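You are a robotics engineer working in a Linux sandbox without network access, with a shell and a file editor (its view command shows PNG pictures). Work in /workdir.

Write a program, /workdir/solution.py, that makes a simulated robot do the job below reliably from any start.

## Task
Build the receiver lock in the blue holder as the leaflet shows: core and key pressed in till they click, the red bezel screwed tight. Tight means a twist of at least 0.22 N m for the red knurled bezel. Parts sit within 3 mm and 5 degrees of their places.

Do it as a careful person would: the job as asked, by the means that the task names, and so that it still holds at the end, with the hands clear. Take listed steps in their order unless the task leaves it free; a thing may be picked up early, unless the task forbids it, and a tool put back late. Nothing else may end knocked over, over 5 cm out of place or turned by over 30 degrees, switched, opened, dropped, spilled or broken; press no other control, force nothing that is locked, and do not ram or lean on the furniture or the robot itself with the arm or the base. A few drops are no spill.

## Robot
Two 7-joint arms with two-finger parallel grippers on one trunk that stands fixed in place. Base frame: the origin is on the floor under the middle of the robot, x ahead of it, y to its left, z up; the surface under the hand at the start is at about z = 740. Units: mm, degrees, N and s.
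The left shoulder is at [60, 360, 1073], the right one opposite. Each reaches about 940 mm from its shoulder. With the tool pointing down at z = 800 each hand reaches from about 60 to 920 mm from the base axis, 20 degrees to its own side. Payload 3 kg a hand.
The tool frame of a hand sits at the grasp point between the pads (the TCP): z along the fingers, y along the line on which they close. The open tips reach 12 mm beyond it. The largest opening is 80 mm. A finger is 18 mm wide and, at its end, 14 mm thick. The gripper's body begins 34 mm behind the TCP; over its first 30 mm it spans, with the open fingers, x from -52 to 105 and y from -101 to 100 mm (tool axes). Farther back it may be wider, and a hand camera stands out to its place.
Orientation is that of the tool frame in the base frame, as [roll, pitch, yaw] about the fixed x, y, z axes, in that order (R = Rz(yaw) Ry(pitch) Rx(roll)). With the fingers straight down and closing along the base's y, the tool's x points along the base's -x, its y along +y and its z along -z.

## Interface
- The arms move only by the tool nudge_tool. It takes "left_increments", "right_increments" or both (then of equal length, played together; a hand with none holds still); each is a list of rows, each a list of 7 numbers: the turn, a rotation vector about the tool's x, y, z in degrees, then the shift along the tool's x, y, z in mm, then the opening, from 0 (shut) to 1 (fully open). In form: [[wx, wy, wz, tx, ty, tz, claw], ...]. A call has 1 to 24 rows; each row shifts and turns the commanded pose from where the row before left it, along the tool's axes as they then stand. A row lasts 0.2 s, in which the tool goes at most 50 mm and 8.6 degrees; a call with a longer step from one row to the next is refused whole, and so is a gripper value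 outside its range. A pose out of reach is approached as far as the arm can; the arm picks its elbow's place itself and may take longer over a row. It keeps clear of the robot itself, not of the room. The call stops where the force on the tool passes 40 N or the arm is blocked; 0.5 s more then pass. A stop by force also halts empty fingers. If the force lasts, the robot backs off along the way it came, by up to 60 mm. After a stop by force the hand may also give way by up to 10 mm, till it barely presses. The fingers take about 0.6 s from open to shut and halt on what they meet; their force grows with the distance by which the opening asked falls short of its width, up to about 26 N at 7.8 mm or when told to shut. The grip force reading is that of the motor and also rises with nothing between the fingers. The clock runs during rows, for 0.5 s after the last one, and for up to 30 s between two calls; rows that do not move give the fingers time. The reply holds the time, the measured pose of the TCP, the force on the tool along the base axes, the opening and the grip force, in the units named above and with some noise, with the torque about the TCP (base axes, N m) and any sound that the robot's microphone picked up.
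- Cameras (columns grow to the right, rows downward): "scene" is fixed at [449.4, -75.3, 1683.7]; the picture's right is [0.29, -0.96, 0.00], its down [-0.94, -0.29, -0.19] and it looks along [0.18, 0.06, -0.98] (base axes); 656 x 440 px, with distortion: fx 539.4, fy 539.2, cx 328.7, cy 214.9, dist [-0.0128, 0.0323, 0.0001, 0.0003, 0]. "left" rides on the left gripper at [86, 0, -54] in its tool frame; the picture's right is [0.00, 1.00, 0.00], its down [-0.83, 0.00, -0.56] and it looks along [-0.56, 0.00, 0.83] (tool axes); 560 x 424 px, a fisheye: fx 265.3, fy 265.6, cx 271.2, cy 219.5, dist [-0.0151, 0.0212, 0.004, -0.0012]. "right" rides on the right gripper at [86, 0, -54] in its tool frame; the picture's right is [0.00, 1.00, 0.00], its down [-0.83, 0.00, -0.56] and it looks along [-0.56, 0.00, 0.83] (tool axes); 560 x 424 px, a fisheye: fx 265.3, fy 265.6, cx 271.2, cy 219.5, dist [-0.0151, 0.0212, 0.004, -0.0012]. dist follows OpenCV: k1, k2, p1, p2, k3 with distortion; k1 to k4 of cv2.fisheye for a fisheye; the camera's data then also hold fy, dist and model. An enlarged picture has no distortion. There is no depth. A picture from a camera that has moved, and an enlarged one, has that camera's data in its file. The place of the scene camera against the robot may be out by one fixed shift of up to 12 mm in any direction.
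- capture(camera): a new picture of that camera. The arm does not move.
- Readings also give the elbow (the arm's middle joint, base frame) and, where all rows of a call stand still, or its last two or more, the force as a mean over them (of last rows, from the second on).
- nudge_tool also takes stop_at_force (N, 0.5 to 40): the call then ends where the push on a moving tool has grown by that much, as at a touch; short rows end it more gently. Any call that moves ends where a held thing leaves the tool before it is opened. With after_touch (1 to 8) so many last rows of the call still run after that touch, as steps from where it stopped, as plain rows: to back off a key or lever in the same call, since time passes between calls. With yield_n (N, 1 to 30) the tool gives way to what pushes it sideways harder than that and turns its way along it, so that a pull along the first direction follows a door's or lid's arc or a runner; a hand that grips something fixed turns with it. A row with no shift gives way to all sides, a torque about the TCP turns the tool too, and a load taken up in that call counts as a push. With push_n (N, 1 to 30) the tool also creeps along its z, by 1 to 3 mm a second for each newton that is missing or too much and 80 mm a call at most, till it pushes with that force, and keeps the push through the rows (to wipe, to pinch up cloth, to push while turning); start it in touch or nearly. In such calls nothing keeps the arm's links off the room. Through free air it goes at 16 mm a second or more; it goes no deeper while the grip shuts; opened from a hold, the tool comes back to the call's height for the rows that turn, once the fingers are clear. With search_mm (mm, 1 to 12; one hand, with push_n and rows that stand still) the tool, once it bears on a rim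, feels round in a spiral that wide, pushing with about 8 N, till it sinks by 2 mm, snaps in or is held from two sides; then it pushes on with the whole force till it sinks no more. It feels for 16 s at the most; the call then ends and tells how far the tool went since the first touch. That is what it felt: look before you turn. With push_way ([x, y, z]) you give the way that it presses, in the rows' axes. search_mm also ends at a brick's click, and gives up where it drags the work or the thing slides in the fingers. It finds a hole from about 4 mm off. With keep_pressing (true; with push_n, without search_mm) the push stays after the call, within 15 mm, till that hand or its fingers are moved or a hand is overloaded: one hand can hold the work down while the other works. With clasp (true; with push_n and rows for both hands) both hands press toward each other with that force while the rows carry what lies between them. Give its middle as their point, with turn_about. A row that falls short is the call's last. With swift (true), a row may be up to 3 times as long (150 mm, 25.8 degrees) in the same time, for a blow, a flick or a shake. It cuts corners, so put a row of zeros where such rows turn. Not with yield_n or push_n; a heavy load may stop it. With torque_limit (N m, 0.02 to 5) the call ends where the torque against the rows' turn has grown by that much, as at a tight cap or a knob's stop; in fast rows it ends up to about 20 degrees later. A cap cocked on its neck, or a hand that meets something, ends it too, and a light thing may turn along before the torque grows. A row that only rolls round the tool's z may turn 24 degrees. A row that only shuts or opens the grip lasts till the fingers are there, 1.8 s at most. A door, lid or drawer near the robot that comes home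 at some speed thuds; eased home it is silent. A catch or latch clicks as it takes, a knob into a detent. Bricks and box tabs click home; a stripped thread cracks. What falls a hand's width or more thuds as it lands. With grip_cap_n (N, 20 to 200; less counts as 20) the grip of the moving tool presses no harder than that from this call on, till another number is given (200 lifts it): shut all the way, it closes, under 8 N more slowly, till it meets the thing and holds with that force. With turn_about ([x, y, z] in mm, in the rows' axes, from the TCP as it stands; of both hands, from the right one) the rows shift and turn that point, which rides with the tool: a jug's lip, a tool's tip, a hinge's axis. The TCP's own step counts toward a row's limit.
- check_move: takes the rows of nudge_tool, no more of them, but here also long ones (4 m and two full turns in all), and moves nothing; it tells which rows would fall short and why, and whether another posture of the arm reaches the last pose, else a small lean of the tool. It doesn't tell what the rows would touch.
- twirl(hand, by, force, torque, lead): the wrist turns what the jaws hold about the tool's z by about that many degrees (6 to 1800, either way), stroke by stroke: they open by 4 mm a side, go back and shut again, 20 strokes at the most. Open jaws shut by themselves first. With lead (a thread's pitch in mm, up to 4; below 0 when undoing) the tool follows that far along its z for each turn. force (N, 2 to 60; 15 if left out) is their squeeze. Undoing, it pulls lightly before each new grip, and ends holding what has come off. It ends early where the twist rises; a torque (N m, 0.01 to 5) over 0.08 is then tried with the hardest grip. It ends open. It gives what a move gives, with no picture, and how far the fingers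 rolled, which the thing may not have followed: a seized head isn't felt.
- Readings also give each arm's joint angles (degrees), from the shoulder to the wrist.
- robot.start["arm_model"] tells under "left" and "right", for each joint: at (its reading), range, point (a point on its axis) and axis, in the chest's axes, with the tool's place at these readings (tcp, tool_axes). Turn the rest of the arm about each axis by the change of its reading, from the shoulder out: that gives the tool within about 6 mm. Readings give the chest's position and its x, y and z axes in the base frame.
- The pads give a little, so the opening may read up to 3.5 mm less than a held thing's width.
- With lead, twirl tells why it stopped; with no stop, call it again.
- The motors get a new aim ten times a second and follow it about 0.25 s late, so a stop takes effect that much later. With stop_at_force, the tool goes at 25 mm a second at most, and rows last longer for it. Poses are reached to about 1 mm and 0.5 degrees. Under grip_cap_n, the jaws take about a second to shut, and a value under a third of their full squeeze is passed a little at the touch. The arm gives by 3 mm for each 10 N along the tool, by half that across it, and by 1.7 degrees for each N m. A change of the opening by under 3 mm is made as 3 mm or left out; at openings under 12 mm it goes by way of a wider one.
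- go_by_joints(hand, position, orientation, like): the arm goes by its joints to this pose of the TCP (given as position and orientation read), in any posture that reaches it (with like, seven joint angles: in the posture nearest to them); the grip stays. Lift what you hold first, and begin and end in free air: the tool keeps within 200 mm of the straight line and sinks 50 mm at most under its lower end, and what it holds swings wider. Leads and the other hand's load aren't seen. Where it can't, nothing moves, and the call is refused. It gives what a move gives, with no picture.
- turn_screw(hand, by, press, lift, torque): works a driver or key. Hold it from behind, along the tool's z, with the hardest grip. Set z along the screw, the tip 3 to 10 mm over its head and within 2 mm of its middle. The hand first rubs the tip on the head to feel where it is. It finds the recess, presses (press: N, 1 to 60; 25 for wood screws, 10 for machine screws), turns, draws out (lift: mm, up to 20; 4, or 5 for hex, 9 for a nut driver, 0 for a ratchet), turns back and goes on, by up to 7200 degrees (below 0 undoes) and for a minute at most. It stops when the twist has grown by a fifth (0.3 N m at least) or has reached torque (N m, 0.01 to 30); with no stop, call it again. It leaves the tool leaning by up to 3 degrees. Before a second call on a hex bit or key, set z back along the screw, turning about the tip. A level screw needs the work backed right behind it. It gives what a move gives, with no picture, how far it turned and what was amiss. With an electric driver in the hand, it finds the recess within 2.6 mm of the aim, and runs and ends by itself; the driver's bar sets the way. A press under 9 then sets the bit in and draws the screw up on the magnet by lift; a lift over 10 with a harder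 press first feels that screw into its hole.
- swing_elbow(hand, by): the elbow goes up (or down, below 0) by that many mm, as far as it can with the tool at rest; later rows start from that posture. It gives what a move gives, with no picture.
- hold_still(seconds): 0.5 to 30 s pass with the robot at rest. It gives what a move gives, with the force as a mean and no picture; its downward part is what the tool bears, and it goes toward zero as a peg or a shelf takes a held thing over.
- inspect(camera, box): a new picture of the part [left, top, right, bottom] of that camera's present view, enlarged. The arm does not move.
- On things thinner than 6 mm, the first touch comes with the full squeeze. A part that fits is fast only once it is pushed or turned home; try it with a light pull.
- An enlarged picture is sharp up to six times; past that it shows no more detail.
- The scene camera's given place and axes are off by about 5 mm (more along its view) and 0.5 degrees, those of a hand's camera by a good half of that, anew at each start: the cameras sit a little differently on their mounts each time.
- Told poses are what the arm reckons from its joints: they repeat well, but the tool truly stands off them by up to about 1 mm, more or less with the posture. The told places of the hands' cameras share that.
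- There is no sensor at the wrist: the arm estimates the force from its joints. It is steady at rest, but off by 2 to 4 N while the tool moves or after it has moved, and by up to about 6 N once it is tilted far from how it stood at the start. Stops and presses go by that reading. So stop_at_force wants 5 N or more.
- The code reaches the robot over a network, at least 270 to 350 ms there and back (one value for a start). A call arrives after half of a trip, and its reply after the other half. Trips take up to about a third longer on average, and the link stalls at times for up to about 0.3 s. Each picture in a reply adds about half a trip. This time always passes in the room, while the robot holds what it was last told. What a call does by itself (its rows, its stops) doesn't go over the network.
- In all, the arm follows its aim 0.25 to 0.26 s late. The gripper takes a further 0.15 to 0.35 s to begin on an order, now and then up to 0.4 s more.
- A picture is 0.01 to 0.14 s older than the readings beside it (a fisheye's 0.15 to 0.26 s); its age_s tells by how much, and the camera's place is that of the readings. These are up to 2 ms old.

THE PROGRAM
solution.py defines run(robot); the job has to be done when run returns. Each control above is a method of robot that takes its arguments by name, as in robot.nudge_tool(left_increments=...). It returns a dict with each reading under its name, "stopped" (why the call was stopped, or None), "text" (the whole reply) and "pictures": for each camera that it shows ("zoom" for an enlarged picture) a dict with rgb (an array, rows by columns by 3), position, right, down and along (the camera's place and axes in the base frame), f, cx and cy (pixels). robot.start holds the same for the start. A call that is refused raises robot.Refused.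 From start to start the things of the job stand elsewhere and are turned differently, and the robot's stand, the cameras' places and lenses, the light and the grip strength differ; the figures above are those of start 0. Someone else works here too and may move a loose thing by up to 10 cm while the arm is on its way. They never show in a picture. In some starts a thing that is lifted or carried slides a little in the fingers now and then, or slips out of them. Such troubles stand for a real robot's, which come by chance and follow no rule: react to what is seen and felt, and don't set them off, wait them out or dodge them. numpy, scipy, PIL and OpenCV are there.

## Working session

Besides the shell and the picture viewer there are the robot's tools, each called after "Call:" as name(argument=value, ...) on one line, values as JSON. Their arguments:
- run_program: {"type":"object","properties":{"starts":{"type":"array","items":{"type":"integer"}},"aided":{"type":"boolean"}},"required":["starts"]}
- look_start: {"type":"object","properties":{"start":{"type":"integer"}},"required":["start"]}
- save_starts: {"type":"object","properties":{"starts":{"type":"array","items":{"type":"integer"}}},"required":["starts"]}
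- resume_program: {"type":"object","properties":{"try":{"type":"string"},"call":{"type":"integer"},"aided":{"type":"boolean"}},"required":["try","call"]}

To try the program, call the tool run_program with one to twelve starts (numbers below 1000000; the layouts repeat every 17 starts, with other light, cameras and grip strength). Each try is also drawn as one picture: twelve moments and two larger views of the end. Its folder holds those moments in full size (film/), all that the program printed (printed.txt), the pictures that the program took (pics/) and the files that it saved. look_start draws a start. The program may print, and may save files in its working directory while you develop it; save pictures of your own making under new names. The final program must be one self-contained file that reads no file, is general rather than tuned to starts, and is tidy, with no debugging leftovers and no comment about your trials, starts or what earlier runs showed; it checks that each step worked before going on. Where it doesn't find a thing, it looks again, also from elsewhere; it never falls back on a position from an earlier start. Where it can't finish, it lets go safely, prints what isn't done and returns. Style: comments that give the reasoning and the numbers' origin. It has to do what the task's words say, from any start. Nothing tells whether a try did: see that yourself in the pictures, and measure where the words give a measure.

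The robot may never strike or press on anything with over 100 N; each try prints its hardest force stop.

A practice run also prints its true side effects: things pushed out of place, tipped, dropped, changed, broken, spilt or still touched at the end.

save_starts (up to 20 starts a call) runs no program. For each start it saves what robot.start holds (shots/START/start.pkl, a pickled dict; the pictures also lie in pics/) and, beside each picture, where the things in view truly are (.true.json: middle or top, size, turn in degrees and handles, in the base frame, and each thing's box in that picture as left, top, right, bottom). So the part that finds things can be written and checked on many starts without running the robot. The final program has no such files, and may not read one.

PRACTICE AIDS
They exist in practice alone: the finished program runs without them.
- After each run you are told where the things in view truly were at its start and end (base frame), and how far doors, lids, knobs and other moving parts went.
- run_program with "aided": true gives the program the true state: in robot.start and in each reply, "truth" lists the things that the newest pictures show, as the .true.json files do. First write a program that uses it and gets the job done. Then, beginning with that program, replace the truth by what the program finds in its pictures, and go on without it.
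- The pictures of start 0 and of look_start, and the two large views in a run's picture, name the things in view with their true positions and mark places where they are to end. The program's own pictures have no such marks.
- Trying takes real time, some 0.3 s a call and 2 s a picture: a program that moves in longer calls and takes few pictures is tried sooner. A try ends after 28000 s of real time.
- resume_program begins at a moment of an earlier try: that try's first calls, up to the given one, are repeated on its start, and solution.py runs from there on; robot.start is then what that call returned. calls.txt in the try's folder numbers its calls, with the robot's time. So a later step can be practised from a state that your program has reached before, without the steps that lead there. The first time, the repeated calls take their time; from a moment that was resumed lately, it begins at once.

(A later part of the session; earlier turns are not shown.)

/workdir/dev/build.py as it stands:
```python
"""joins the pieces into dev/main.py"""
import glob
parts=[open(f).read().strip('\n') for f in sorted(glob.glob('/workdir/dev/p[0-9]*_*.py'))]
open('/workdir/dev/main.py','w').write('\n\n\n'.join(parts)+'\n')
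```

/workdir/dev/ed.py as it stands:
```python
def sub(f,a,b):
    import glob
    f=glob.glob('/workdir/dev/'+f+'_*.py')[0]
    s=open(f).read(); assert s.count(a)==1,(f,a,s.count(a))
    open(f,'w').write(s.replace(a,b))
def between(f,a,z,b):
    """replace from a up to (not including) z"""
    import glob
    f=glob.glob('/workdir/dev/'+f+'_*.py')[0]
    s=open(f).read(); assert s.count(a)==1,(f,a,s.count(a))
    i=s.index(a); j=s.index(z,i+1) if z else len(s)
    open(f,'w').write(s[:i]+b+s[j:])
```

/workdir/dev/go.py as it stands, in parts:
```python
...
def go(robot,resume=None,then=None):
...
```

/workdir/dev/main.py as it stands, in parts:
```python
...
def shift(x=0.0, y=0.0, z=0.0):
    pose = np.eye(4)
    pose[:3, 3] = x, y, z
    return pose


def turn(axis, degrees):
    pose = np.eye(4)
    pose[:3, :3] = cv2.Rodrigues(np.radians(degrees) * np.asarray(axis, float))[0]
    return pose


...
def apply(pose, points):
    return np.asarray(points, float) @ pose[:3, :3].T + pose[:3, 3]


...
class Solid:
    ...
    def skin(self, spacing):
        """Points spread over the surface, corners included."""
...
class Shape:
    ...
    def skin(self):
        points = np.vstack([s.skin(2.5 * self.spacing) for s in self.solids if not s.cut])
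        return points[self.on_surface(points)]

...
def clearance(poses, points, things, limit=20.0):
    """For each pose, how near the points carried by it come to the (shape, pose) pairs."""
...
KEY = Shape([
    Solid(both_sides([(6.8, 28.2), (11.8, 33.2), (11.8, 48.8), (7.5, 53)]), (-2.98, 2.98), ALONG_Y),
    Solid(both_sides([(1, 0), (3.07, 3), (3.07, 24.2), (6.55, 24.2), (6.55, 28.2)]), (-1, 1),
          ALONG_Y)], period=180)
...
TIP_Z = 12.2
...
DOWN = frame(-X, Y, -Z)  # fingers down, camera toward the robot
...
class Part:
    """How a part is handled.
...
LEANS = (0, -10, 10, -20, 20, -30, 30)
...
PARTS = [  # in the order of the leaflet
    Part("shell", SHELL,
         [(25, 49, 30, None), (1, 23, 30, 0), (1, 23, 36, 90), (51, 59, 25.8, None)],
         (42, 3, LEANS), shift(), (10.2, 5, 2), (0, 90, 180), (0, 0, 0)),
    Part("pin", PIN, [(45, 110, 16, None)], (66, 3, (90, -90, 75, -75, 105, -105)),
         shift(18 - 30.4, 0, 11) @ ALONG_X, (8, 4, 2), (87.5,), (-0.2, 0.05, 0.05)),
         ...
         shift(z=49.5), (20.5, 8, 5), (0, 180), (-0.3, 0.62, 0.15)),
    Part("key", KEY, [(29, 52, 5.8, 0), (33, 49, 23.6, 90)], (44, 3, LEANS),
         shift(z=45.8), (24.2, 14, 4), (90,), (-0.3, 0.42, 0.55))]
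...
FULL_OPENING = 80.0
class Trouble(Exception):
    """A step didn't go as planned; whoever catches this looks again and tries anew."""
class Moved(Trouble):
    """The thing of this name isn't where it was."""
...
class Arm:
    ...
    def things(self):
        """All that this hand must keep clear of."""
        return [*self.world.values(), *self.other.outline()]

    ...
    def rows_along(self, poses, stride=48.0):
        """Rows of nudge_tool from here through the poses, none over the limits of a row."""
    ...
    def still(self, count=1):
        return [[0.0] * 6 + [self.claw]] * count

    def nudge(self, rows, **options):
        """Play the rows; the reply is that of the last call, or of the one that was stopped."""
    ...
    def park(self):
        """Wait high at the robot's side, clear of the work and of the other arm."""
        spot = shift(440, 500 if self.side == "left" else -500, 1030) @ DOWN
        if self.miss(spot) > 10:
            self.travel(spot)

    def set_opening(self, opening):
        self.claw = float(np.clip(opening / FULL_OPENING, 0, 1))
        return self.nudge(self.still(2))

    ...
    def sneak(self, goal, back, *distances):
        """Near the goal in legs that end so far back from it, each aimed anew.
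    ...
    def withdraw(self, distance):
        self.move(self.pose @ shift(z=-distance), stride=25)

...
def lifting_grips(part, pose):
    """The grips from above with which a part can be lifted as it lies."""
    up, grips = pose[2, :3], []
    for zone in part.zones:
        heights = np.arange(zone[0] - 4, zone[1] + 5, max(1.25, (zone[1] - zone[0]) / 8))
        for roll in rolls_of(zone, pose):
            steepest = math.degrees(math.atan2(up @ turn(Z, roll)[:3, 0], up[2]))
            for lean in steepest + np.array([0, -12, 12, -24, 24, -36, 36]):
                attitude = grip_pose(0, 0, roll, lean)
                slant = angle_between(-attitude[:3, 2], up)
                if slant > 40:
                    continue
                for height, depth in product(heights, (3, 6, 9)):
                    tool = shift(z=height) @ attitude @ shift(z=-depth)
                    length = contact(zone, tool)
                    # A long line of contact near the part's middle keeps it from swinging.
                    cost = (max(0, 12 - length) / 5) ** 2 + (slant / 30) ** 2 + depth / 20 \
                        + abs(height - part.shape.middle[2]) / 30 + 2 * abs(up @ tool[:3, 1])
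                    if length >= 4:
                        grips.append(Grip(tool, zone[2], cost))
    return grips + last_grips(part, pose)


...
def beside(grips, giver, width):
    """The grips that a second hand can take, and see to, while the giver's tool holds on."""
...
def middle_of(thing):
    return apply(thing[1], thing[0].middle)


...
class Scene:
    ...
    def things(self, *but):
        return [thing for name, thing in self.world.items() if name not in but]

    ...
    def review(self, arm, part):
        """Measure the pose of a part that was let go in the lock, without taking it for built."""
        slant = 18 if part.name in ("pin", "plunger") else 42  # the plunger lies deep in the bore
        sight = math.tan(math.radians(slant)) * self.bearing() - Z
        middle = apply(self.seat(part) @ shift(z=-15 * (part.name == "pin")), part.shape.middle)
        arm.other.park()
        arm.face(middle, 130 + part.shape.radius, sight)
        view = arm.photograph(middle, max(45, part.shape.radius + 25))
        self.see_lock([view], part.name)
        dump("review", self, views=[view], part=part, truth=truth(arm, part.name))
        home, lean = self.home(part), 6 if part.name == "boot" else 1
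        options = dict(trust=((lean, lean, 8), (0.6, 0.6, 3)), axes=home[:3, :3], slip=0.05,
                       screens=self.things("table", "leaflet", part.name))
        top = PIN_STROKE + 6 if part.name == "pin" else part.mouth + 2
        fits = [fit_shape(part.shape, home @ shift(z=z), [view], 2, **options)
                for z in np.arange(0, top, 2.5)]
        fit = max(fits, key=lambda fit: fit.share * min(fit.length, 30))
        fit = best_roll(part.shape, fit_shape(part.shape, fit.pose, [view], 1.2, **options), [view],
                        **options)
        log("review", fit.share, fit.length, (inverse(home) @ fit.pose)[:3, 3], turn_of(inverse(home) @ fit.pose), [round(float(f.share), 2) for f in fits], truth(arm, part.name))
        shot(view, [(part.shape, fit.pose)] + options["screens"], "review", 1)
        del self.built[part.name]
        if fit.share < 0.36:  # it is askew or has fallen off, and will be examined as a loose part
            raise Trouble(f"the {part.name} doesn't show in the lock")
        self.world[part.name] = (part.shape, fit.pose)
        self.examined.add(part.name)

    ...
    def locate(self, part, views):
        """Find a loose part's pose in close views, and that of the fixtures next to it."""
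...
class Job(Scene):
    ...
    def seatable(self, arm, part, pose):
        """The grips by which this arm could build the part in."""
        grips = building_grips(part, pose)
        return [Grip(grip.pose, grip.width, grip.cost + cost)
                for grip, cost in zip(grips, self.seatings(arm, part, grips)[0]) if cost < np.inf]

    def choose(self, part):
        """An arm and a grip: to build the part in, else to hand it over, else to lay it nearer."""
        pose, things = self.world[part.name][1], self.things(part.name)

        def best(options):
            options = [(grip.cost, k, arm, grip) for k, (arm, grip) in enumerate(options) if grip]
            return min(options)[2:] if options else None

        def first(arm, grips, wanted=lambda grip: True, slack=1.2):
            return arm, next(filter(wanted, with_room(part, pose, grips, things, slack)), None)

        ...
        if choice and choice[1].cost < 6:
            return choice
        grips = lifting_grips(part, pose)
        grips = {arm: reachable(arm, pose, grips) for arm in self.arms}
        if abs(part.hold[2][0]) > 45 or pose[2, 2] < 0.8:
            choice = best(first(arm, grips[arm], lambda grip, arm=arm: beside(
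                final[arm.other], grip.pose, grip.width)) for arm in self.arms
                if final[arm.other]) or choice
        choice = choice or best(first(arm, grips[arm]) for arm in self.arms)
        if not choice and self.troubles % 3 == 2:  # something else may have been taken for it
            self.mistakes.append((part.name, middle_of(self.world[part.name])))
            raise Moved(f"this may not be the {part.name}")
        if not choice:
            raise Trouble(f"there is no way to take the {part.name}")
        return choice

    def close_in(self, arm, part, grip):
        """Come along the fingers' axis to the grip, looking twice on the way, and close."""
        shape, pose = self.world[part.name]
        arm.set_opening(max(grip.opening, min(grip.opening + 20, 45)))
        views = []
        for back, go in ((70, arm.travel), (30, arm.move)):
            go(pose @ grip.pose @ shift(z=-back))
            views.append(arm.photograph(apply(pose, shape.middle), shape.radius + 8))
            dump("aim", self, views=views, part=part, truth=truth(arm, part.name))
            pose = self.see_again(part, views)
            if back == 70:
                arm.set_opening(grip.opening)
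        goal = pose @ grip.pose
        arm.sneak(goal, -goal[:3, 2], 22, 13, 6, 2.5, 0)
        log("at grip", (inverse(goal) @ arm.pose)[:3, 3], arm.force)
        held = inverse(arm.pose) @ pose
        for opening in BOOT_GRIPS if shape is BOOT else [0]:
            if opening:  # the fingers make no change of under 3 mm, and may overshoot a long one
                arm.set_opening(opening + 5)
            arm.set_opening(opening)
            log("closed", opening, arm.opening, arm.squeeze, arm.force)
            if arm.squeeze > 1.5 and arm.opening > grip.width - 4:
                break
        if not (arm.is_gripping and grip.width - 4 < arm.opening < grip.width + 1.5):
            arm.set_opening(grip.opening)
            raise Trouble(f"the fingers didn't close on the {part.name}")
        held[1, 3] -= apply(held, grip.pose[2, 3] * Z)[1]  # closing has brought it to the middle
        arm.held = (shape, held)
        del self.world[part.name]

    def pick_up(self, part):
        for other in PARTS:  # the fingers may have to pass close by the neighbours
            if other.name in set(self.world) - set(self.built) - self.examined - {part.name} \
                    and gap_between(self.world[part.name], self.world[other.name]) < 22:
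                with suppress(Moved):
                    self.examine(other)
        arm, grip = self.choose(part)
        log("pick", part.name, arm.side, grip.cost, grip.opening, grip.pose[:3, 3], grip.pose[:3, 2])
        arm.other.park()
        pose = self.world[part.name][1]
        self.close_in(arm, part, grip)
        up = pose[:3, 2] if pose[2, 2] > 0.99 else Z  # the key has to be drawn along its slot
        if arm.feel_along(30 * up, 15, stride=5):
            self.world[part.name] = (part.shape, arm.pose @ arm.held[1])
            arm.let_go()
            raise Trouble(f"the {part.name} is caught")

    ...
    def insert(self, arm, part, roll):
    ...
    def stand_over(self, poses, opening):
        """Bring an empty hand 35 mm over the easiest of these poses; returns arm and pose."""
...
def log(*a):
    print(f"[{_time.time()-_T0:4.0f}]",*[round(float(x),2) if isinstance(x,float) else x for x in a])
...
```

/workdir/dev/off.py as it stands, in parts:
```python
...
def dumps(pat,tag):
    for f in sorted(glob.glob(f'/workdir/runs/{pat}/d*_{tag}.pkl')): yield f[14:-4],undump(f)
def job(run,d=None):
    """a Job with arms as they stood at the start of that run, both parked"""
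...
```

```bash
cd /workdir; for k in 62 68 73; do echo "== $k"; grep -A75 "FAULT drop plunger" runs/030_start$k/out.txt | grep -v '    s' | grep -v fixtures | grep -v hint | cut -c1-150 | grep -E "FAULT|TROUBLE|truly|at plunger|examined|thud|plunger:|swung" | awk '{ if ($2=="swung") {t=$4} else print t, $0}' | head -22; done; echo; grep -l "left the tool" runs/0[12]*/out.txt | wc -l; ls -d runs/02[2-8]* | wc -l; grep -H -E "left the tool|thud" runs/02[2-8]*/out.txt | cut -c1-150
```

```text
== 62
 FAULT drop plunger [ 639. -110.  855.]
 plunger: dropped
 [ 701] TROUBLE [([341.0, 190.0, 750.0], 90, -56.0)]
 [ 703] call nudge_tool right 452.8 thud None
 [ 714] swung right 459.8 0.25 [-0.11 -0.05  0.11  0.09 -0.02 -0.14  0.22]
 [ 718] swung left 462.9 0.56 [-0.82  0.03  1.1   0.09 -0.55  0.2   0.48]
 [ 746] swung left 478.7 0.71 [ 0.3  -0.13 -0.19  0.09 -0.23 -0.06  0.33]
 [ 828] swung right 524.5 0.78 [-1.09 -0.25  2.28  0.43 -1.73 -0.26  0.48]
 [ 838] swung right 530.9 0.42 [ 0.59 -0.15 -0.59  0.09 -0.22 -0.14  0.42]
 [ 842] swung left 534.2 0.26 [-0.77  0.08  0.97 -0.06 -0.38  0.13  0.27]
 plunger: the holder or the plunger is nowhere to be seen
 [ 953] TROUBLE []
 [ 957] swung left 570.1 0.51 [-0.   -0.23  0.01  0.29  0.17 -0.36  0.13]
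 [ 961] swung right 573.4 0.82 [-1.07  0.05  1.38  0.01 -0.59  0.1   0.37]
 [ 969] swung right 578.9 0.42 [ 1.09 -0.05 -0.99  0.09 -0.62 -0.04  0.42]
 [ 973] swung left 582.1 0.45 [-1.28 -0.06  1.65  0.1  -0.63 -0.08  0.39]
== 68
 FAULT drop plunger [651. -92. 888.]
 plunger: dropped
 [ 749] TROUBLE [([389.0, 6.0, 750.0], 90, 7.0)]
 [ 754] call go_by_joints right 484.6 thud None
 [ 754] swung right 484.6 1.22 [-0.16 -0.13  0.06  0.11  0.21  0.06 -0.12]
 [ 762] swung right 490.7 0.79 [ 0.4  -0.1  -0.49  0.17 -0.02 -0.27  0.21]
 [ 766] swung left 494.1 0.35 [-1.23  0.11  1.6  -0.06 -0.55  0.28  0.6 ]
 [ 803] swung left 512.6 0.14 [ 0.69 -0.07 -0.69  0.04 -0.23  0.03  0.14]
 [ 878] swung right 556.8 0.72 [-0.99 -0.34  2.08  0.74 -1.63 -0.66  0.56]
 [ 889] swung right 563.8 0.36 [ 0.4  -0.1  -0.39  0.17 -0.32 -0.47  0.21]
 [ 893] swung left 567.0 0.66 [-2.48 -0.05  3.07  0.21 -1.38  0.01  0.79]
 [ 977] at plunger [ 585.82 -142.89  790.94] [-0.19  0.97  0.12]
606.2 [1013] truly [([168.0, -17.0, 56.0], 90, -31.0)]
606.2 [1015] examined plunger 0.38 [ 582.84 -136.14  766.63] [ 0.02  0.82 -0.57]
606.2 plunger: this may not be the plunger
606.2 [1056] TROUBLE []
645.3 [1090] at plunger [604.93  74.72 755.72] [-0.15 -0.8   0.58]
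== 73
 FAULT drop plunger [ 580. -107.  898.]
 [1133] call nudge_tool left 745.8 thud None
 plunger: dropped
 [1134] TROUBLE [([673.0, -608.0, 64.0], 43, -45.0)]
767.8 [1174] at plunger [ 875.51 -252.17  751.8 ] [-0.92  0.03 -0.38]
796.5 [1197] truly []
796.5 [1199] examined plunger 0.23 [ 886.05 -245.93  746.02] [-0.97  0.04  0.22]
796.5 plunger: the plunger isn't where it was
796.5 [1202] TROUBLE []
832.0 [1334] at plunger [639.49  38.79 771.9 ] [0.92 0.13 0.38]
832.0 [1354] truly []
832.0 [1357] examined plunger 0.35 [647.27  25.51 774.22] [-1.   -0.   -0.06]
832.0 [1364] truly [([651.0, 30.0, 775.0], 3, -90.0)]
832.0 [1367] examined key 0.66 [651.84  30.03 775.79] [0.05 0.01 1.  ]

32
51
runs/022_start10/out.txt:[ 479] call nudge_tool right 225.5 thud stopped in row 6 (right hand): the held thing left the tool; the commanded pose is no
runs/022_start10/out.txt:pin: stopped in row 6 (right hand): the held thing left the tool; the commanded pose is now the measured one
runs/022_start10/out.txt:[ 602] call go_by_joints left 317.2 thud stopped (left hand): the held thing left the tool; the commanded pose is now the mea
runs/022_start10/out.txt:pin: stopped (left hand): the held thing left the tool; the commanded pose is now the measured one
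runs/022_start13/out.txt:[ 533] call nudge_tool left 285.9 thud stopped in row 12 (left hand): the held thing left the tool; the commanded pose is now
runs/022_start13/out.txt:plunger: stopped in row 12 (left hand): the held thing left the tool; the commanded pose is now the measured one
runs/022_start15/out.txt:[ 527] call nudge_tool left 305.8 None stopped in row 4 (left hand): the held thing left the tool; the commanded pose is now 
runs/022_start15/out.txt:barrel: stopped in row 4 (left hand): the held thing left the tool; the commanded pose is now the measured one
runs/022_start15/out.txt:[ 952] call nudge_tool right 668.3 None stopped in row 2 (right hand): the held thing left the tool; the commanded pose is no
runs/022_start9/out.txt:[ 856] call nudge_tool left 531.4 None stopped in row 2 (left hand): the held thing left the tool; the commanded pose is now t
runs/023_start17/out.txt:[1027] call nudge_tool left 600.6 None stopped in row 2 (left hand): the held thing left the tool; the commanded pose is now 
runs/023_start18/out.txt:[1037] call nudge_tool left 602.4 None stopped in row 2 (left hand): the held thing left the tool; the commanded pose is now 
runs/023_start24/out.txt:[1123] call nudge_tool right 634.9 None stopped in row 4 (right hand): the held thing left the tool; the commanded pose is no
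runs/023_start24/out.txt:boot: stopped in row 4 (right hand): the held thing left the tool; the commanded pose is now the measured one
runs/023_start24/out.txt:[1130] call nudge_tool right 637.8 None stopped in row 4 (right hand): the held thing left the tool; the commanded pose is no
runs/023_start24/out.txt:boot: stopped in row 4 (right hand): the held thing left the tool; the commanded pose is now the measured one
runs/023_start25/out.txt:[ 470] call nudge_tool right 251.4 None stopped in row 8 (right hand): the held thing left the tool; the commanded pose is no
runs/023_start25/out.txt:plunger: stopped in row 8 (right hand): the held thing left the tool; the commanded pose is now the measured one
runs/023_start25/out.txt:[ 860] call go_by_joints left 526.5 None stopped (left hand): the held thing left the tool; the commanded pose is now the mea
runs/023_start25/out.txt:barrel: stopped (left hand): the held thing left the tool; the commanded pose is now the measured one
runs/023_start33/out.txt:[1022] call nudge_tool left 571.2 None stopped in row 2 (left hand): the held thing left the tool; the commanded pose is now 
runs/026_start37/out.txt:[ 405] call nudge_tool right 263.0 None stopped in row 6 (right hand): the held thing left the tool; the commanded pose is no
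runs/026_start37/out.txt:plunger: stopped in row 6 (right hand): the held thing left the tool; the commanded pose is now the measured one
runs/026_start37/out.txt:[1045] call nudge_tool right 792.8 None stopped in row 2 (right hand): the held thing left the tool; the commanded pose is no
runs/026_start45/out.txt:[ 766] call nudge_tool left 595.6 None stopped in row 4 (left hand): the held thing left the tool; the commanded pose is now 
runs/026_start45/out.txt:core: stopped in row 4 (left hand): the held thing left the tool; the commanded pose is now the measured one
runs/026_start45/out.txt:[ 848] call go_by_joints right 675.7 None stopped (left hand): the held thing left the tool; the commanded pose is now the me
runs/026_start45/out.txt:core: stopped (left hand): the held thing left the tool; the commanded pose is now the measured one
runs/026_start48/out.txt:[ 971] call nudge_tool right 800.2 None stopped in row 2 (right hand): the held thing left the tool; the commanded pose is no
runs/027_start47/out.txt:[ 343] call nudge_tool left 163.3 None stopped in row 7 (left hand): the held thing left the tool; the commanded pose is now 
runs/027_start47/out.txt:pin: stopped in row 7 (left hand): the held thing left the tool; the commanded pose is now the measured one
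runs/027_start47/out.txt:[ 895] call nudge_tool left 618.3 None stopped in row 2 (left hand): the held thing left the tool; the commanded pose is now 
runs/027_start47/out.txt:[ 926] call nudge_tool left 647.9 None stopped in row 2 (left hand): the held thing left the tool; the commanded pose is now 
runs/027_start52/out.txt:[ 879] call nudge_tool left 590.6 None stopped in row 2 (left hand): the held thing left the tool; the commanded pose is now 
runs/027_start56/out.txt:[1126] call nudge_tool left 746.9 None stopped in row 2 (left hand): the held thing left the tool; the commanded pose is now 
runs/027_start59/out.txt:[ 832] call nudge_tool left 550.7 None stopped in row 2 (left hand): the held thing left the tool; the commanded pose is now 
runs/028_start53/out.txt:[1066] call nudge_tool left 723.7 None stopped in row 1 (left hand): the held thing left the tool; the commanded pose is now 
runs/028_start53/out.txt:boot: stopped in row 1 (left hand): the held thing left the tool; the commanded pose is now the measured one
runs/028_start54/out.txt:[ 884] call nudge_tool right 559.1 None stopped in row 2 (right hand): the held thing left the tool; the commanded pose is no
runs/028_start57/out.txt:[ 952] call nudge_tool left 615.8 thud stopped in row 7 (left hand): the held thing left the tool; the commanded pose is now 
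runs/028_start57/out.txt:bezel: stopped in row 7 (left hand): the held thing left the tool; the commanded pose is now the measured one
runs/028_start60/out.txt:[ 888] call nudge_tool left 541.7 None stopped in row 2 (left hand): the held thing left the tool; the commanded pose is now 
runs/028_start61/out.txt:[1068] call nudge_tool left 711.9 None stopped in row 6 (left hand): the held thing left the tool; the commanded pose is now 
runs/028_start61/out.txt:bezel: stopped in row 6 (left hand): the held thing left the tool; the commanded pose is now the measured one
runs/028_start61/out.txt:[1229] call nudge_tool right 849.9 None stopped in row 13 (right hand): the held thing left the tool; the commanded pose is n
runs/028_start61/out.txt:bezel: stopped in row 13 (right hand): the held thing left the tool; the commanded pose is now the measured one
runs/028_start61/out.txt:[1234] call nudge_tool right 851.5 None stopped in row 3 (right hand): the held thing left the tool; the commanded pose is no
runs/028_start62/out.txt:[ 363] call go_by_joints left 169.7 thud stopped (left hand): the held thing left the tool; the commanded pose is now the mea
runs/028_start62/out.txt:pin: stopped (left hand): the held thing left the tool; the commanded pose is now the measured one
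runs/028_start63/out.txt:[ 513] call nudge_tool left 298.1 thud stopped in row 7 (left hand): the held thing left the tool; the commanded pose is now 
runs/028_start63/out.txt:plunger: stopped in row 7 (left hand): the held thing left the tool; the commanded pose is now the measured one
runs/028_start63/out.txt:[1270] call nudge_tool right 888.8 None stopped in row 7 (right hand): the held thing left the tool; the commanded pose is no
runs/028_start63/out.txt:core: stopped in row 7 (right hand): the held thing left the tool; the commanded pose is now the measured one
runs/028_start63/out.txt:[1545] call nudge_tool left 1084.5 None stopped in row 2 (left hand): the held thing left the tool; the commanded pose is now
runs/028_start64/out.txt:[1015] call nudge_tool right 720.5 None stopped in row 1 (right hand): the held thing left the tool; the commanded pose is no
runs/028_start64/out.txt:boot: stopped in row 1 (right hand): the held thing left the tool; the commanded pose is now the measured one
```

View /workdir/runs/030_start72/s126_examine.jpg

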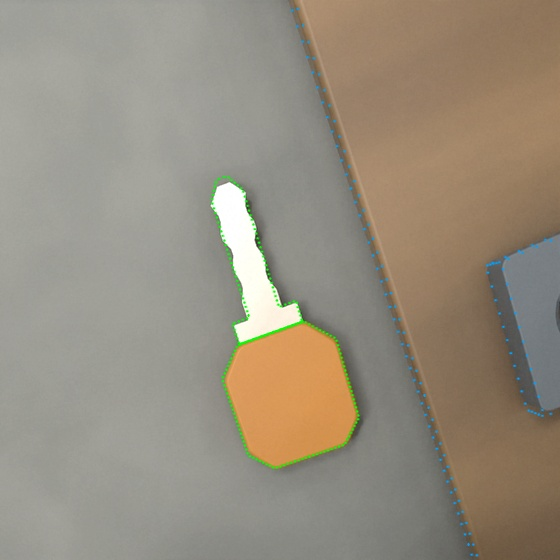

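```bash
cd /workdir/dev; cat go.py; cat ed.py; cat t34.py; cat p9_dev.py; grep -n "def clearance" -A22 p1_geometry.py
```

```text
import main,traceback
from rec import Rec,quiet
def go(robot,resume=None,then=None):
    quiet()
    try:
        robot=Rec(robot)
        if not resume: return main.run(robot)
        run,name=resume
        state,b,arms=main.undump(f'/workdir/runs/{run}/{name}.pkl')
        robot.start=dict(robot.start); robot.start['pictures']=dict(right=arms[0][3],left=arms[1][3])
        job=main.Job(robot); job.world.update(state.pop('world')); vars(job).update(state); job.builder=job.arms[b]
        for a,v in zip(job.arms,arms): a.mount,a.claw,a.held,a.lens=v
        if then: return then(job)
        names=[p.name for p in main.PARTS]
        for part in main.PARTS[names.index(name):]:
            main.log('=====',part.name,job.arms[0].readings['time_s'])
            if not job.build(part): print('NOT BUILT',part.name); break
        job.clear_hands(part)
    except Exception: print(traceback.format_exc())
def sub(f,a,b):
    import glob
    f=glob.glob('/workdir/dev/'+f+'_*.py')[0]
    s=open(f).read(); assert s.count(a)==1,(f,a,s.count(a))
    open(f,'w').write(s.replace(a,b))
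def between(f,a,z,b):
    """replace from a up to (not including) z"""
    import glob
    f=glob.glob('/workdir/dev/'+f+'_*.py')[0]
    s=open(f).read(); assert s.count(a)==1,(f,a,s.count(a))
    i=s.index(a); j=s.index(z,i+1) if z else len(s)
    open(f,'w').write(s[:i]+b+s[j:])
# Monte Carlo: parts lying at random free places; how often is there no grip?
from off import *
import time
rng=np.random.default_rng(int(sys.argv[1])); P={p.name:p for p in PARTS}
runs=['023_start31','023_start17','023_start22','023_start25','023_start33']
bad=0;N=int(sys.argv[2])
for n in range(N):
    run=runs[n%5]
    name=['core','barrel','plunger','boot','bezel'][rng.integers(5)]; part=P[name]
    ds=[d for f,d in dumps(run,'review') if d['part'].name=='pin']; d=ds[-1]
    j=job(run,d); k=PARTS.index(part)
    for p in PARTS[2:k]: j.put_in(p,j.home(p))
    del j.world[name]
    while True:
        lean={'core':81,'bezel':0}.get(name,rng.choice([0,90,90,180]))
        pose=j.world['board'][1]@shift(rng.uniform(-140,140),rng.uniform(-130,130))@turn(Z,rng.uniform(0,360))@turn(Y,lean)@turn(Z,rng.uniform(0,360))@shift(*-part.shape.middle)
        if name=='boot' and lean==180: continue
        c=apply(inverse(j.world['board'][1]),apply(pose,part.shape.middle)); on=abs(c[0])<120 and abs(c[1])<110
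        pose=shift(z=740.3+9*on-apply(pose,part.shape.skin)[:,2].min())@pose
        if clearance(pose,part.shape.skin[::5],j.things(),3)[0]>0 and clearance(shift(z=3)@pose,part.shape.skin[::5],j.things(),3)[0]>1: break
    j.world[name]=(part.shape,pose); t=time.time()
    near={n:round(float(clearance(shift(z=6)@pose,part.shape.skin[::5],[t_],40)[0])) for n,t_ in j.world.items() if n not in(name,'table')}
    near={n:v for n,v in near.items() if v<40}
    try: a,g=j.choose(part); r=f'{a.side} {g.cost:.1f} w{g.width}'
    except Trouble as e: r='NONE'; bad+=1
    if r=='NONE' or g.cost>4: print(run[4:],name,lean,apply(pose,part.shape.middle).round(),c[:2].round(),near,r,round(time.time()-t),flush=True)
print(bad,'of',N)
import time as _time, pickle as _pickle
_T0=_time.time(); _N=[0]
def log(*a):
    print(f"[{_time.time()-_T0:4.0f}]",*[round(float(x),2) if isinstance(x,float) else x for x in a])
def shot(view,items,tag,only=99):
    im=(255*(view.rgb[...,::-1]/255.)**0.7).astype(np.uint8)
    for n,(sh,pose) in enumerate(items[:only]):
        P,T=view.edges_of(sh,pose,[i for i in items if i[0] is not sh])
        for u in view.project(apply(pose,P)): cv2.circle(im,(int(u[0]*16),int(u[1]*16)),10,(0,255,0) if n==0 else (255,160,0),-1,cv2.LINE_AA,4)
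    _N[0]+=1; cv2.imwrite(f"s{_N[0]:03d}_{tag}.jpg",im); print(f"    s{_N[0]:03d}_{tag} c{CALLS[0]}")
CALLS=[0]
def truth(arm,name,fresh=False):
    if 'truth' not in arm.readings: return ''
    T=arm.call('capture',camera='scene')['truth'] if fresh else arm.readings['truth']
    return [(t['centre'],t['tilt'],t['yaw']) for t in T if t['name'].endswith(name)]
class _P(_pickle.Pickler):
    def persistent_id(s,o):
        if isinstance(o,Shape):
            for k,v in globals().items():
                if v is o: return ('S',k)
            if o is TABLE[0]: return ('T',0)
            if o is UNSEEN[0]: return ('U',0)
        if isinstance(o,Part): return ('P',PARTS.index(o))
        if isinstance(o,np.ndarray) and o.ndim==3 and o.dtype==np.uint8:
            return ('I',cv2.imencode('.jpg',o,[1,98,cv2.IMWRITE_JPEG_SAMPLING_FACTOR,cv2.IMWRITE_JPEG_SAMPLING_FACTOR_444])[1].tobytes())
        if isinstance(o,View):
            return ('V',(o.lens,o.pose,o.screens,{k:getattr(o,k) for k in('tool','grey') if hasattr(o,k)}))
class _U(_pickle.Unpickler):
    def persistent_load(s,p):
        k,v=p
        if k=='S': return globals()[v]
        if k=='T': return TABLE[0]
        if k=='U': return UNSEEN[0]
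        if k=='P': return PARTS[v]
        if k=='I': return cv2.imdecode(np.frombuffer(v,np.uint8),1)
        if k=='V':
            w=View(*v[:3]); w.__dict__.update(v[3]); return w
_D=[0]
def dump(tag,job,**o):
    _D[0]+=1
    _P(open(f'd{_D[0]:03d}_{tag}.pkl','wb')).dump(dict(world=job.world,built=job.built,shot=_N[0],**o))
def undump(f): return _U(open(f,'rb')).load()
def checkpoint(job,name):
    _P(open(name+'.pkl','wb')).dump(({k:v for k,v in vars(job).items() if k not in('arms','builder')},job.arms.index(job.builder),[(a.mount,a.claw,a.held,a.lens) for a in job.arms])); log('SAVED',name,'calls',CALLS[0])
354:def clearance(poses, points, things, limit=20.0):
355-    """For each pose, how near the points carried by it come to the (shape, pose) pairs."""
356-    poses = np.reshape(poses, (-1, 4, 4))
357-    nearest = np.full(len(poses), limit, float)
358-    middle = points.mean(axis=0)
359-    radius = np.linalg.norm(points - middle, axis=1).max()
360-    for shape, pose in things:
361-        relative = inverse(pose) @ poses
362-        centres = relative[:, :3, :3] @ middle + relative[:, :3, 3]
363-        outside = centres - np.clip(centres, shape.low, shape.high)
364-        near = np.flatnonzero(np.linalg.norm(outside, axis=1) < radius + limit)
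365-        local = points @ relative[near, :3, :3].transpose(0, 2, 1) + relative[near, None, :3, 3]
366-        close = ((local > shape.low - limit) & (local < shape.high + limit)).all(axis=2)
367-        if close.any():
368-            np.minimum.at(nearest, near[np.nonzero(close)[0]], shape.distance(local[close]))
369-    return nearest
```

```bash
cd /workdir/dev; python3 - <<'E'
from ed import *
sub('p2','''Part("key", KEY, [(29, 52, 5.8, 0), (33, 49, 23.6, 90)], (44, 3, LEANS),''','''Part("key", KEY, [(29, 52, 5.8, 0), (33, 49, 23.6, 90), (5, 23, 6.1, 90)], (44, 3, LEANS),''')
sub('p6','''    up, grips = pose[2, :3], []
    for zone in part.zones:
''','''    up, grips = pose[2, :3], []
    depths = (3, 6, 9, 10, 11) if part.shape is KEY else (3, 6, 9)  # flat, it is only 6 mm high
    for zone in part.zones:
''')
sub('p6','for height, depth in product(heights, (3, 6, 9)):','for height, depth in product(heights, depths):')
sub('p6','''                    cost = (max(0, 12 - length) / 5) ** 2 + (slant / 30) ** 2 + depth / 20 \\
                        + abs(height - part.shape.middle[2]) / 30 + 2 * abs(up @ tool[:3, 1])
''','''                    cost = (max(0, 12 - length) / 5) ** 2 + abs(height - part.shape.middle[2]) / 30 \\
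                        + (slant / 30) ** 2 + 2 * abs(up @ tool[:3, 1]) + max(depth / 20, depth - 9)
''')
sub('p8','''        """An arm and a grip: to build the part in, else to hand it over, else to lay it nearer."""''',
'''        """An arm and a grip to build the part in, to hand it over or to lay it nearer; or None."""''')
between('p8','''        choice = choice or best(first(arm, grips[arm]) for arm in self.arms)''','''    def close_in(''','''        return choice or best(first(arm, grips[arm]) for arm in self.arms)

    def draw_clear(self):
        """Press the shut fingers on the bow of the key, which lies flat, and slide it away."""
        pose = self.world["key"][1]
        ways = np.array([turn(Z, bearing) @ shift(25) @ turn(Z, -bearing)
                         for bearing in range(0, 360, 20)])
        free = clearance(ways, apply(pose, KEY.skin[::4]), self.things("table", "key"), limit=40)
        over = shift(*(apply(pose, 41 * Z) + (TIP_Z + 6) * Z))  # 3 mm over the middle of the bow
        arm, start = self.stand_over([over @ turn(Z, yaw) @ DOWN for yaw in range(0, 360, 20)], 0)
        arm.sneak(start, Z, 8, 0)
        arm.nudge(arm.still(6) + arm.rows_along([ways[free.argmax()] @ arm.pose], 2), push_n=6)
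        log("drawn", (arm.pose - start)[:3, 3], ways[free.argmax()][:3, 3], arm.force)
        self.world["key"] = (KEY, ways[free.argmax()] @ pose)
        arm.withdraw(45)
        arm.set_opening(FULL_OPENING)

''')
sub('p8','''        arm, grip = self.choose(part)
        log("pick"''','''        pose, choice = self.world[part.name][1], self.choose(part)
        if not choice:
            if part.shape is KEY and abs(pose[2, 1]) > 0.9:
                self.draw_clear()
            elif self.troubles % 3 == 2:  # something else may have been taken for it
                self.mistakes.append((part.name, middle_of(self.world[part.name])))
                raise Moved(f"this may not be the {part.name}")
            raise Trouble(f"the fingers had no room to take the {part.name}")
        arm, grip = choice
        log("pick"''')
sub('p8','''        arm.other.park()
        pose = self.world[part.name][1]
        self.close_in(arm, part, grip)''','''        arm.other.park()
        self.close_in(arm, part, grip)''')
E
python3 build.py; sed -i 's/    try:\n        arm,grip=j.choose/XX/' t47.py; cat > t47.py <<'E'
from off import *
import time
for run in ('030_start66','030_start72','030_start69'):
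  for k,(n,d) in enumerate([x for x in dumps(run,'examine') if x[1]['part'].name=='key' and x[1]['truth'][0][1]>80]):
    if k%3: continue
    j=job(run,d); part=PARTS[-1]; j.mistakes=[]
    j.locate(part,d['views'])
    pose=j.world['key'][1]; things=j.things('key')
    print(n,d['truth'],middle_of(j.world['key']),pose[2,:3])
    t=time.time()
    c=j.choose(part)
    if not c: print('   NONE'); continue
    arm,grip=c; print('  ',arm.side,round(grip.cost,2),grip.opening,grip.pose[:3,3],grip.pose[:3,2],(pose@grip.pose)[:3,3],round(time.time()-t),len(beside(j.seatable(arm.other,part,pose),grip.pose,grip.width)))
E
timeout 550 python3 t47.py
```

```text
030_start66/d134_examine [([746.0, -68.0, 743.0], 90, 75.0)] [746.08 -68.86 744.01] [ 0.   -1.   -0.02]
   right 3.15 11.1 [-0.   -9.82  7.39] [ 0.    0.98 -0.19] [764.35 -73.77 754.19] 6 2
030_start66/d139_examine [([746.0, -68.0, 743.0], 90, 75.0)] [745.5  -68.67 744.27] [-0.   -1.   -0.01]
   right 4.54 16.1 [ -0.   -10.79   7.66] [ 0.    0.98 -0.2 ] [763.61 -73.4  755.28] 16 2
030_start66/d147_examine [([499.0, -29.0, 743.0], 90, 70.0)] [498.9  -30.02 744.24] [-0.01 -1.   -0.  ]
   left 2.14 11.1 [-0.   -9.   14.47] [0. 1. 0.] [510.2  -34.06 753.28] 1 14
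030_start66/d156_examine [([499.0, -31.0, 743.0], 90, 89.0)] [498.77 -31.94 744.72] [0.01 1.   0.  ]
   left 1.85 11.1 [ 0.    9.   12.27] [-0. -1. -0.] [513.02 -31.94 753.69] 1 14
030_start66/d168_examine [([500.0, -29.0, 743.0], 90, 30.0)] [499.37 -31.3  744.21] [0.01 1.   0.01]
   right 2.52 11.1 [ 0.    9.   12.35] [-0.   -1.   -0.01] [506.5  -43.65 753.06] 2 14
030_start72/d137_examine [([614.0, -28.0, 743.0], 90, -101.0)] [613.22 -28.26 744.59] [-0.01  1.    0.02]
   right 2.11 11.1 [ 0.    9.   12.39] [-0.   -1.   -0.02] [599.26 -25.37 753.36] 1 14
030_start72/d142_examine [([614.0, -28.0, 743.0], 90, -101.0)] [613.79 -28.17 744.14] [-0.01  1.    0.02]
   right 2.09 11.1 [ 0.   10.   14.72] [-0.   -1.   -0.02] [602.05 -25.68 753.88] 1 14
030_start72/d147_examine [([614.0, -28.0, 743.0], 90, -101.0)] [613.73 -28.27 744.26] [-0.01  1.    0.02]
   right 1.97 11.1 [ 0.   10.   14.72] [-0.   -1.   -0.02] [601.99 -25.77 754.  ] 1 14
030_start72/d152_examine [([614.0, -28.0, 743.0], 90, -101.0)] [613.99 -27.97 744.38] [ 0.07 -1.    0.02]
   right 3.16 11.1 [ -0.  -11.   14.7] [ 0.    1.   -0.02] [602.41 -24.74 755.14] 3 14
030_start69/d160_examine [([697.0, -43.0, 743.0], 90, -82.0)] [697.02 -42.14 745.1 ] [0.02 1.   0.02]
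   left 1.83 11.1 [ 0.    9.   12.39] [-0.   -1.   -0.02] [682.96 -44.41 753.88] 2 14
```

```bash
cd /workdir; sed -n 626,637p runs/030_start72/calls.txt | cut -c1-140; echo; sed -n 614,626p runs/030_start66/calls.txt | cut -c1-140; cat > solution.py <<'E'
import sys; sys.path.insert(0,'/workdir/dev')
from go import go
def run(robot):
    go(robot,resume=('030_start72','key'))
E
```

```text
626 1431.9 s inspect
627 1434.0 s nudge_tool
628 1435.8 s nudge_tool
629 1436.3 s capture
630 1438.8 s nudge_tool
631 1439.2 s capture
632 1439.7 s inspect
633 1440.3 s inspect
634 1441.0 s inspect
635 1441.5 s inspect
636 1444.9 s go_by_joints
637 1448.2 s go_by_joints

614 1313.2 s nudge_tool
615 1315.4 s nudge_tool
616 1315.7 s inspect
617 1317.9 s nudge_tool
618 1319.7 s nudge_tool
619 1320.0 s capture
620 1322.9 s go_by_joints
621 1323.2 s capture
622 1323.7 s inspect
623 1324.1 s inspect
624 1324.6 s inspect
625 1325.0 s inspect
626 1329.1 s go_by_joints
```

Call:
resume_program(try="030_start72", call=629, aided=true)

```text
start 72: the program ran to its end; ended at 2601 s after 461 calls; force stops 0; side effects: none; picture: runs/031_start72/film.png
truly, at the start (base frame, mm): blue lock holder middle [638.0, -205.0, 756.0], turned 18.0 degrees; chrome lock shell middle [704.0, 1.0, 779.0], turned 153.0 degrees; long steel pin middle [720.0, 109.0, 765.0], turned -5.0 degrees; dark plunger middle [763.0, 200.0, 759.0], turned -24.0 degrees; brass barrel middle [717.0, 246.0, 750.0], turned 162.0 degrees; rubber boot middle [603.0, 213.0, 762.0], turned -159.0 degrees; black faced core middle [650.0, 212.0, 758.0], turned -151.0 degrees; red knurled bezel middle [631.0, 92.0, 756.0], turned 123.0 degrees; orange key middle [569.0, 47.0, 775.0], turned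 -98.0 degrees; receiver parts board middle [642.0, 113.0, 752.0], turned -98.0 degrees; receiver lock leaflet middle [913.0, -106.0, 873.0], turned -92.0 degrees
truly, at the end (base frame, mm): blue lock holder middle [638.0, -205.0, 756.0], turned 18.0 degrees; chrome lock shell middle [584.0, -223.0, 790.0], turned -162.0 degrees; long steel pin middle [634.0, -206.0, 771.0], turned 107.0 degrees; dark plunger middle [600.0, -185.0, 764.0], turned -1.0 degrees; brass barrel middle [584.0, -223.0, 807.0], turned 19.0 degrees; rubber boot middle [489.0, -26.0, 757.0], turned 171.0 degrees; black faced core middle [684.0, -113.0, 748.0], turned -95.0 degrees; red knurled bezel middle [584.0, -223.0, 817.0], turned 102.0 degrees; orange key middle [526.0, -57.0, 752.0], turned 140.0 degrees; green t-shirt middle [613.0, -697.0, 781.0], its own corners (two of the hem, then the upper outer ends) [[744.0, -698.0, 743.0], [597.0, -721.0, 742.0], [709.0, -592.0, 741.0], [698.0, -764.0, 741.0]], the middle of its top edge [482.0, -671.0, 748.0], 13% lying open
```

```bash
cd /workdir; grep -E "=====|FAULT|TROUBLE|^[a-z]+:|review|advance|pressed|lowered|twirl|SEARCH" runs/030_start72/out.txt | grep -v '    s' | cut -c1-230 | head -75; ls runs/030_start72 | grep -v -E "pkl|jpg"
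```

```text
[   0] ===== shell 0.0
[ 253] advance [186.38 176.83  -8.62] 0.28
FAULT drop shell [ 621. -153.  857.]
shell: dropped
[ 290] TROUBLE [([640.0, -93.0, 755.0], 90, 175.0)]
[ 336] advance [84.85 80.05 -3.37] 89.97
[ 522] lowered 2 [0.53 0.49 2.5 ] [-1.5 -0.8 -0.9]
[ 535] review 0.55 583.46 [-0.19 -0.05  0.81] [ 0.12 -0.32 -0.01] [0.55, 0.55, 0.29, 0.13, 0.14] [([583.0, -223.0, 790.0], 0, -162.0)]
[ 535] advance [-0.19 -0.05  0.81] 0.34
[ 535] ===== pin 252.3
[ 549] advance [329.19  -6.32 275.73] 116.18
FAULT drop pin [684. -96. 827.]
pin: dropped
[ 582] TROUBLE [([683.0, -97.0, 756.0], 80, -98.0)]
[ 696] advance [148.55 -24.71 175.2 ] 115.74
[ 753] lowered 2 [-0.53 -0.72  2.32] [-1.3 -0.2 -2.5]
[ 767] review 0.49 435.13 [-0.09 -0.22 31.54] [-0.6   0.12 -0.  ] [0.28, 0.28, 0.26, 0.29, 0.28, 0.29, 0.29, 0.28, 0.3, 0.31, 0.33, 0.33, 0.49, 0.49, 0.47, 0.28] [([663.0, -197.0, 771.0], 90, 108.0)]
[ 767] advance [-0.09 -0.22 31.54] 0.61
[ 796] review 0.56 319.13 [ 0.02  0.29 -0.36] [-0.21  0.01 -0.51] [0.56, 0.56, 0.4, 0.37, 0.37, 0.34, 0.3, 0.28, 0.26, 0.25, 0.24, 0.24, 0.21, 0.18, 0.19, 0.19] [([633.0, -207.0, 771.0], 90, -69.0)]
[ 796] advance [ 0.02  0.29 -0.36] 0.21
[ 796] ===== plunger 473.3
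[ 812] advance [294.05 353.4  -25.03] 0.12
FAULT drop plunger [ 603. -170.  883.]
plunger: dropped
[ 843] TROUBLE [([598.0, -156.0, 749.0], 38, -17.0)]
[ 913] advance [ 32.95  49.89 -31.95] 38.92
[ 973] lowered 34.0 [ 0.34  0.35 33.89] [-0.4 -0.3 -1.4]
[ 981] review 0.69 52.4 [0.03 0.08 0.92] [ 0.01 -0.25 -0.01] [0.69, 0.68, 0.67, 0.63, 0.03, 0.04, 0.06, 0.09, 0.34, 0.36, 0.43, 0.43, 0.31, 0.29, 0.3, 0.24, 0.17, 0.12, 0.13] [([583.0, -223.0, 784.0], 0, -59.0)]
[ 981] advance [0.03 0.08 0.92] 0.25
[ 981] ===== barrel 613.4
[ 998] advance [265.89 392.37 -45.89] 90.26
[1134] lowered 8.0 [0.11 0.55 8.19] [-1.5 -1.7  0.2]
[1142] review 0.6 187.02 [ 0.33 -0.11 -0.91] [ 0.18  0.   -1.17] [0.59, 0.22, 0.22, 0.1, 0.08, 0.12, 0.16, 0.16, 0.18, 0.12, 0.15, 0.11] [([583.0, -223.0, 807.0], 0, 17.0)]
[1142] advance [ 0.33 -0.11 -0.91] 0.18
[1142] ===== core 721.0
[1159] advance [175.28 393.69 -39.61] 79.84
FAULT drop core [569. -70. 889.]
core: dropped
[1262] TROUBLE [([731.0, -137.0, 756.0], 40, -47.0)]
[1354] advance [177.36  36.92 -53.44] 40.11
[1514] advance [  5.58 172.84 -51.32] 81.06
[1657] lowered 4 [ 0.31 -0.3   3.43] [-1.6 -0.3  0. ]
[1681] pressed [ 0.61 -0.7  -0.57] [-3.1  2.3  9.6]
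[1696] review 0.61 211.31 [ 0.19 -0.13 -0.35] [ 0.53 -0.14  0.62] [0.61, 0.61, 0.18, 0.14, 0.06, 0.06, 0.06, 0.09, 0.09, 0.07] [([583.0, -224.0, 814.0], 0, -163.0)]
[1696] advance [ 0.19 -0.13 -0.35] 0.55
[1696] ===== boot 1034.2
[1707] advance [157.82 407.38 -35.7 ] 0.06
FAULT drop boot [594.  -4. 865.]
boot: dropped
[1752] TROUBLE [([587.0, -69.0, 753.0], 180, 137.0)]
[1839] advance [ 49.1  143.76 -43.16] 0.45
[1927] lowered 14 [-0.17  0.67 15.8 ] [-0.8  0.4 -1.3]
[1942] review 0.57 309.4 [ 0.48  0.22 -0.28] [ 0.32 -0.05  0.28] [0.57, 0.5, 0.32, 0.26, 0.12, 0.17, 0.18, 0.14, 0.13, 0.1, 0.14, 0.1, 0.09, 0.09, 0.07, 0.06, 0.1, 0.13, 0.1, 0.1] [([583.0, -223.0, 797.0], 180, 123.0)]
[1942] advance [ 0.48  0.22 -0.28] 0.33
[1942] ===== bezel 1180.8
[1966] advance [146.27 283.32 -61.81] 0.34
[2047] lowered 5 [-0.12 -0.29  4.43] [ 0.3 -0.1 -0.9]
[2068] review 0.83 294.18 [ 0.31 -0.01  3.35] [-0.28  0.82 -0.03] [0.4, 0.83, 0.83, 0.83, 0.17, 0.07, 0.11, 0.2, 0.17] [([583.0, -223.0, 821.0], 0, 101.0)]
[2068] advance [ 0.31 -0.01  3.35] 0.87
[2210] twirl 0.15 700.0 6 [ 0.57  0.4  -1.58] [-0.7  0.4 -1.2] 53.5
[2323] call twirl right 1371.5 None the twist at the wrist rose to the torque asked for
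[2323] twirl 0.15 377.0 5 [ 0.77  1.7  -2.18] [-0.7 -1.4 -2.1] 53.5
[2362] call twirl right 1386.0 None the twist at the wrist rose to the torque asked for
[2362] twirl 0.33 12.0 2 [ 0.37  1.2  -2.38] [-0.3 -0.6  0.7] 52.8
[2373] review 0.78 282.22 [-0.76  0.18  1.13] [-0.32  0.67  0.02] [0.77, 0.77, 0.2, 0.16, 0.12, 0.21, 0.21, 0.13, 0.12] [([583.0, -223.0, 817.0], 0, 78.0)]
[2373] advance [-0.76  0.18  1.13] 0.74
[2373] ===== key 1390.5
[2392] advance [ 67.65 260.87 -58.78] 2.92
FAULT drop key [574.   3. 864.]
key: dropped
[2428] TROUBLE [([614.0, -28.0, 743.0], 90, -101.0)]
[2511] advance [ 86.1  179.03 -61.46] 89.06
key: there is no way to take the key
[2525] TROUBLE [([614.0, -28.0, 743.0], 90, -101.0)]
[2534] advance [ 86.87 178.96 -62.25] 88.57
calls.txt
film
film.png
out.txt
pics
printed.txt
solution.py
```

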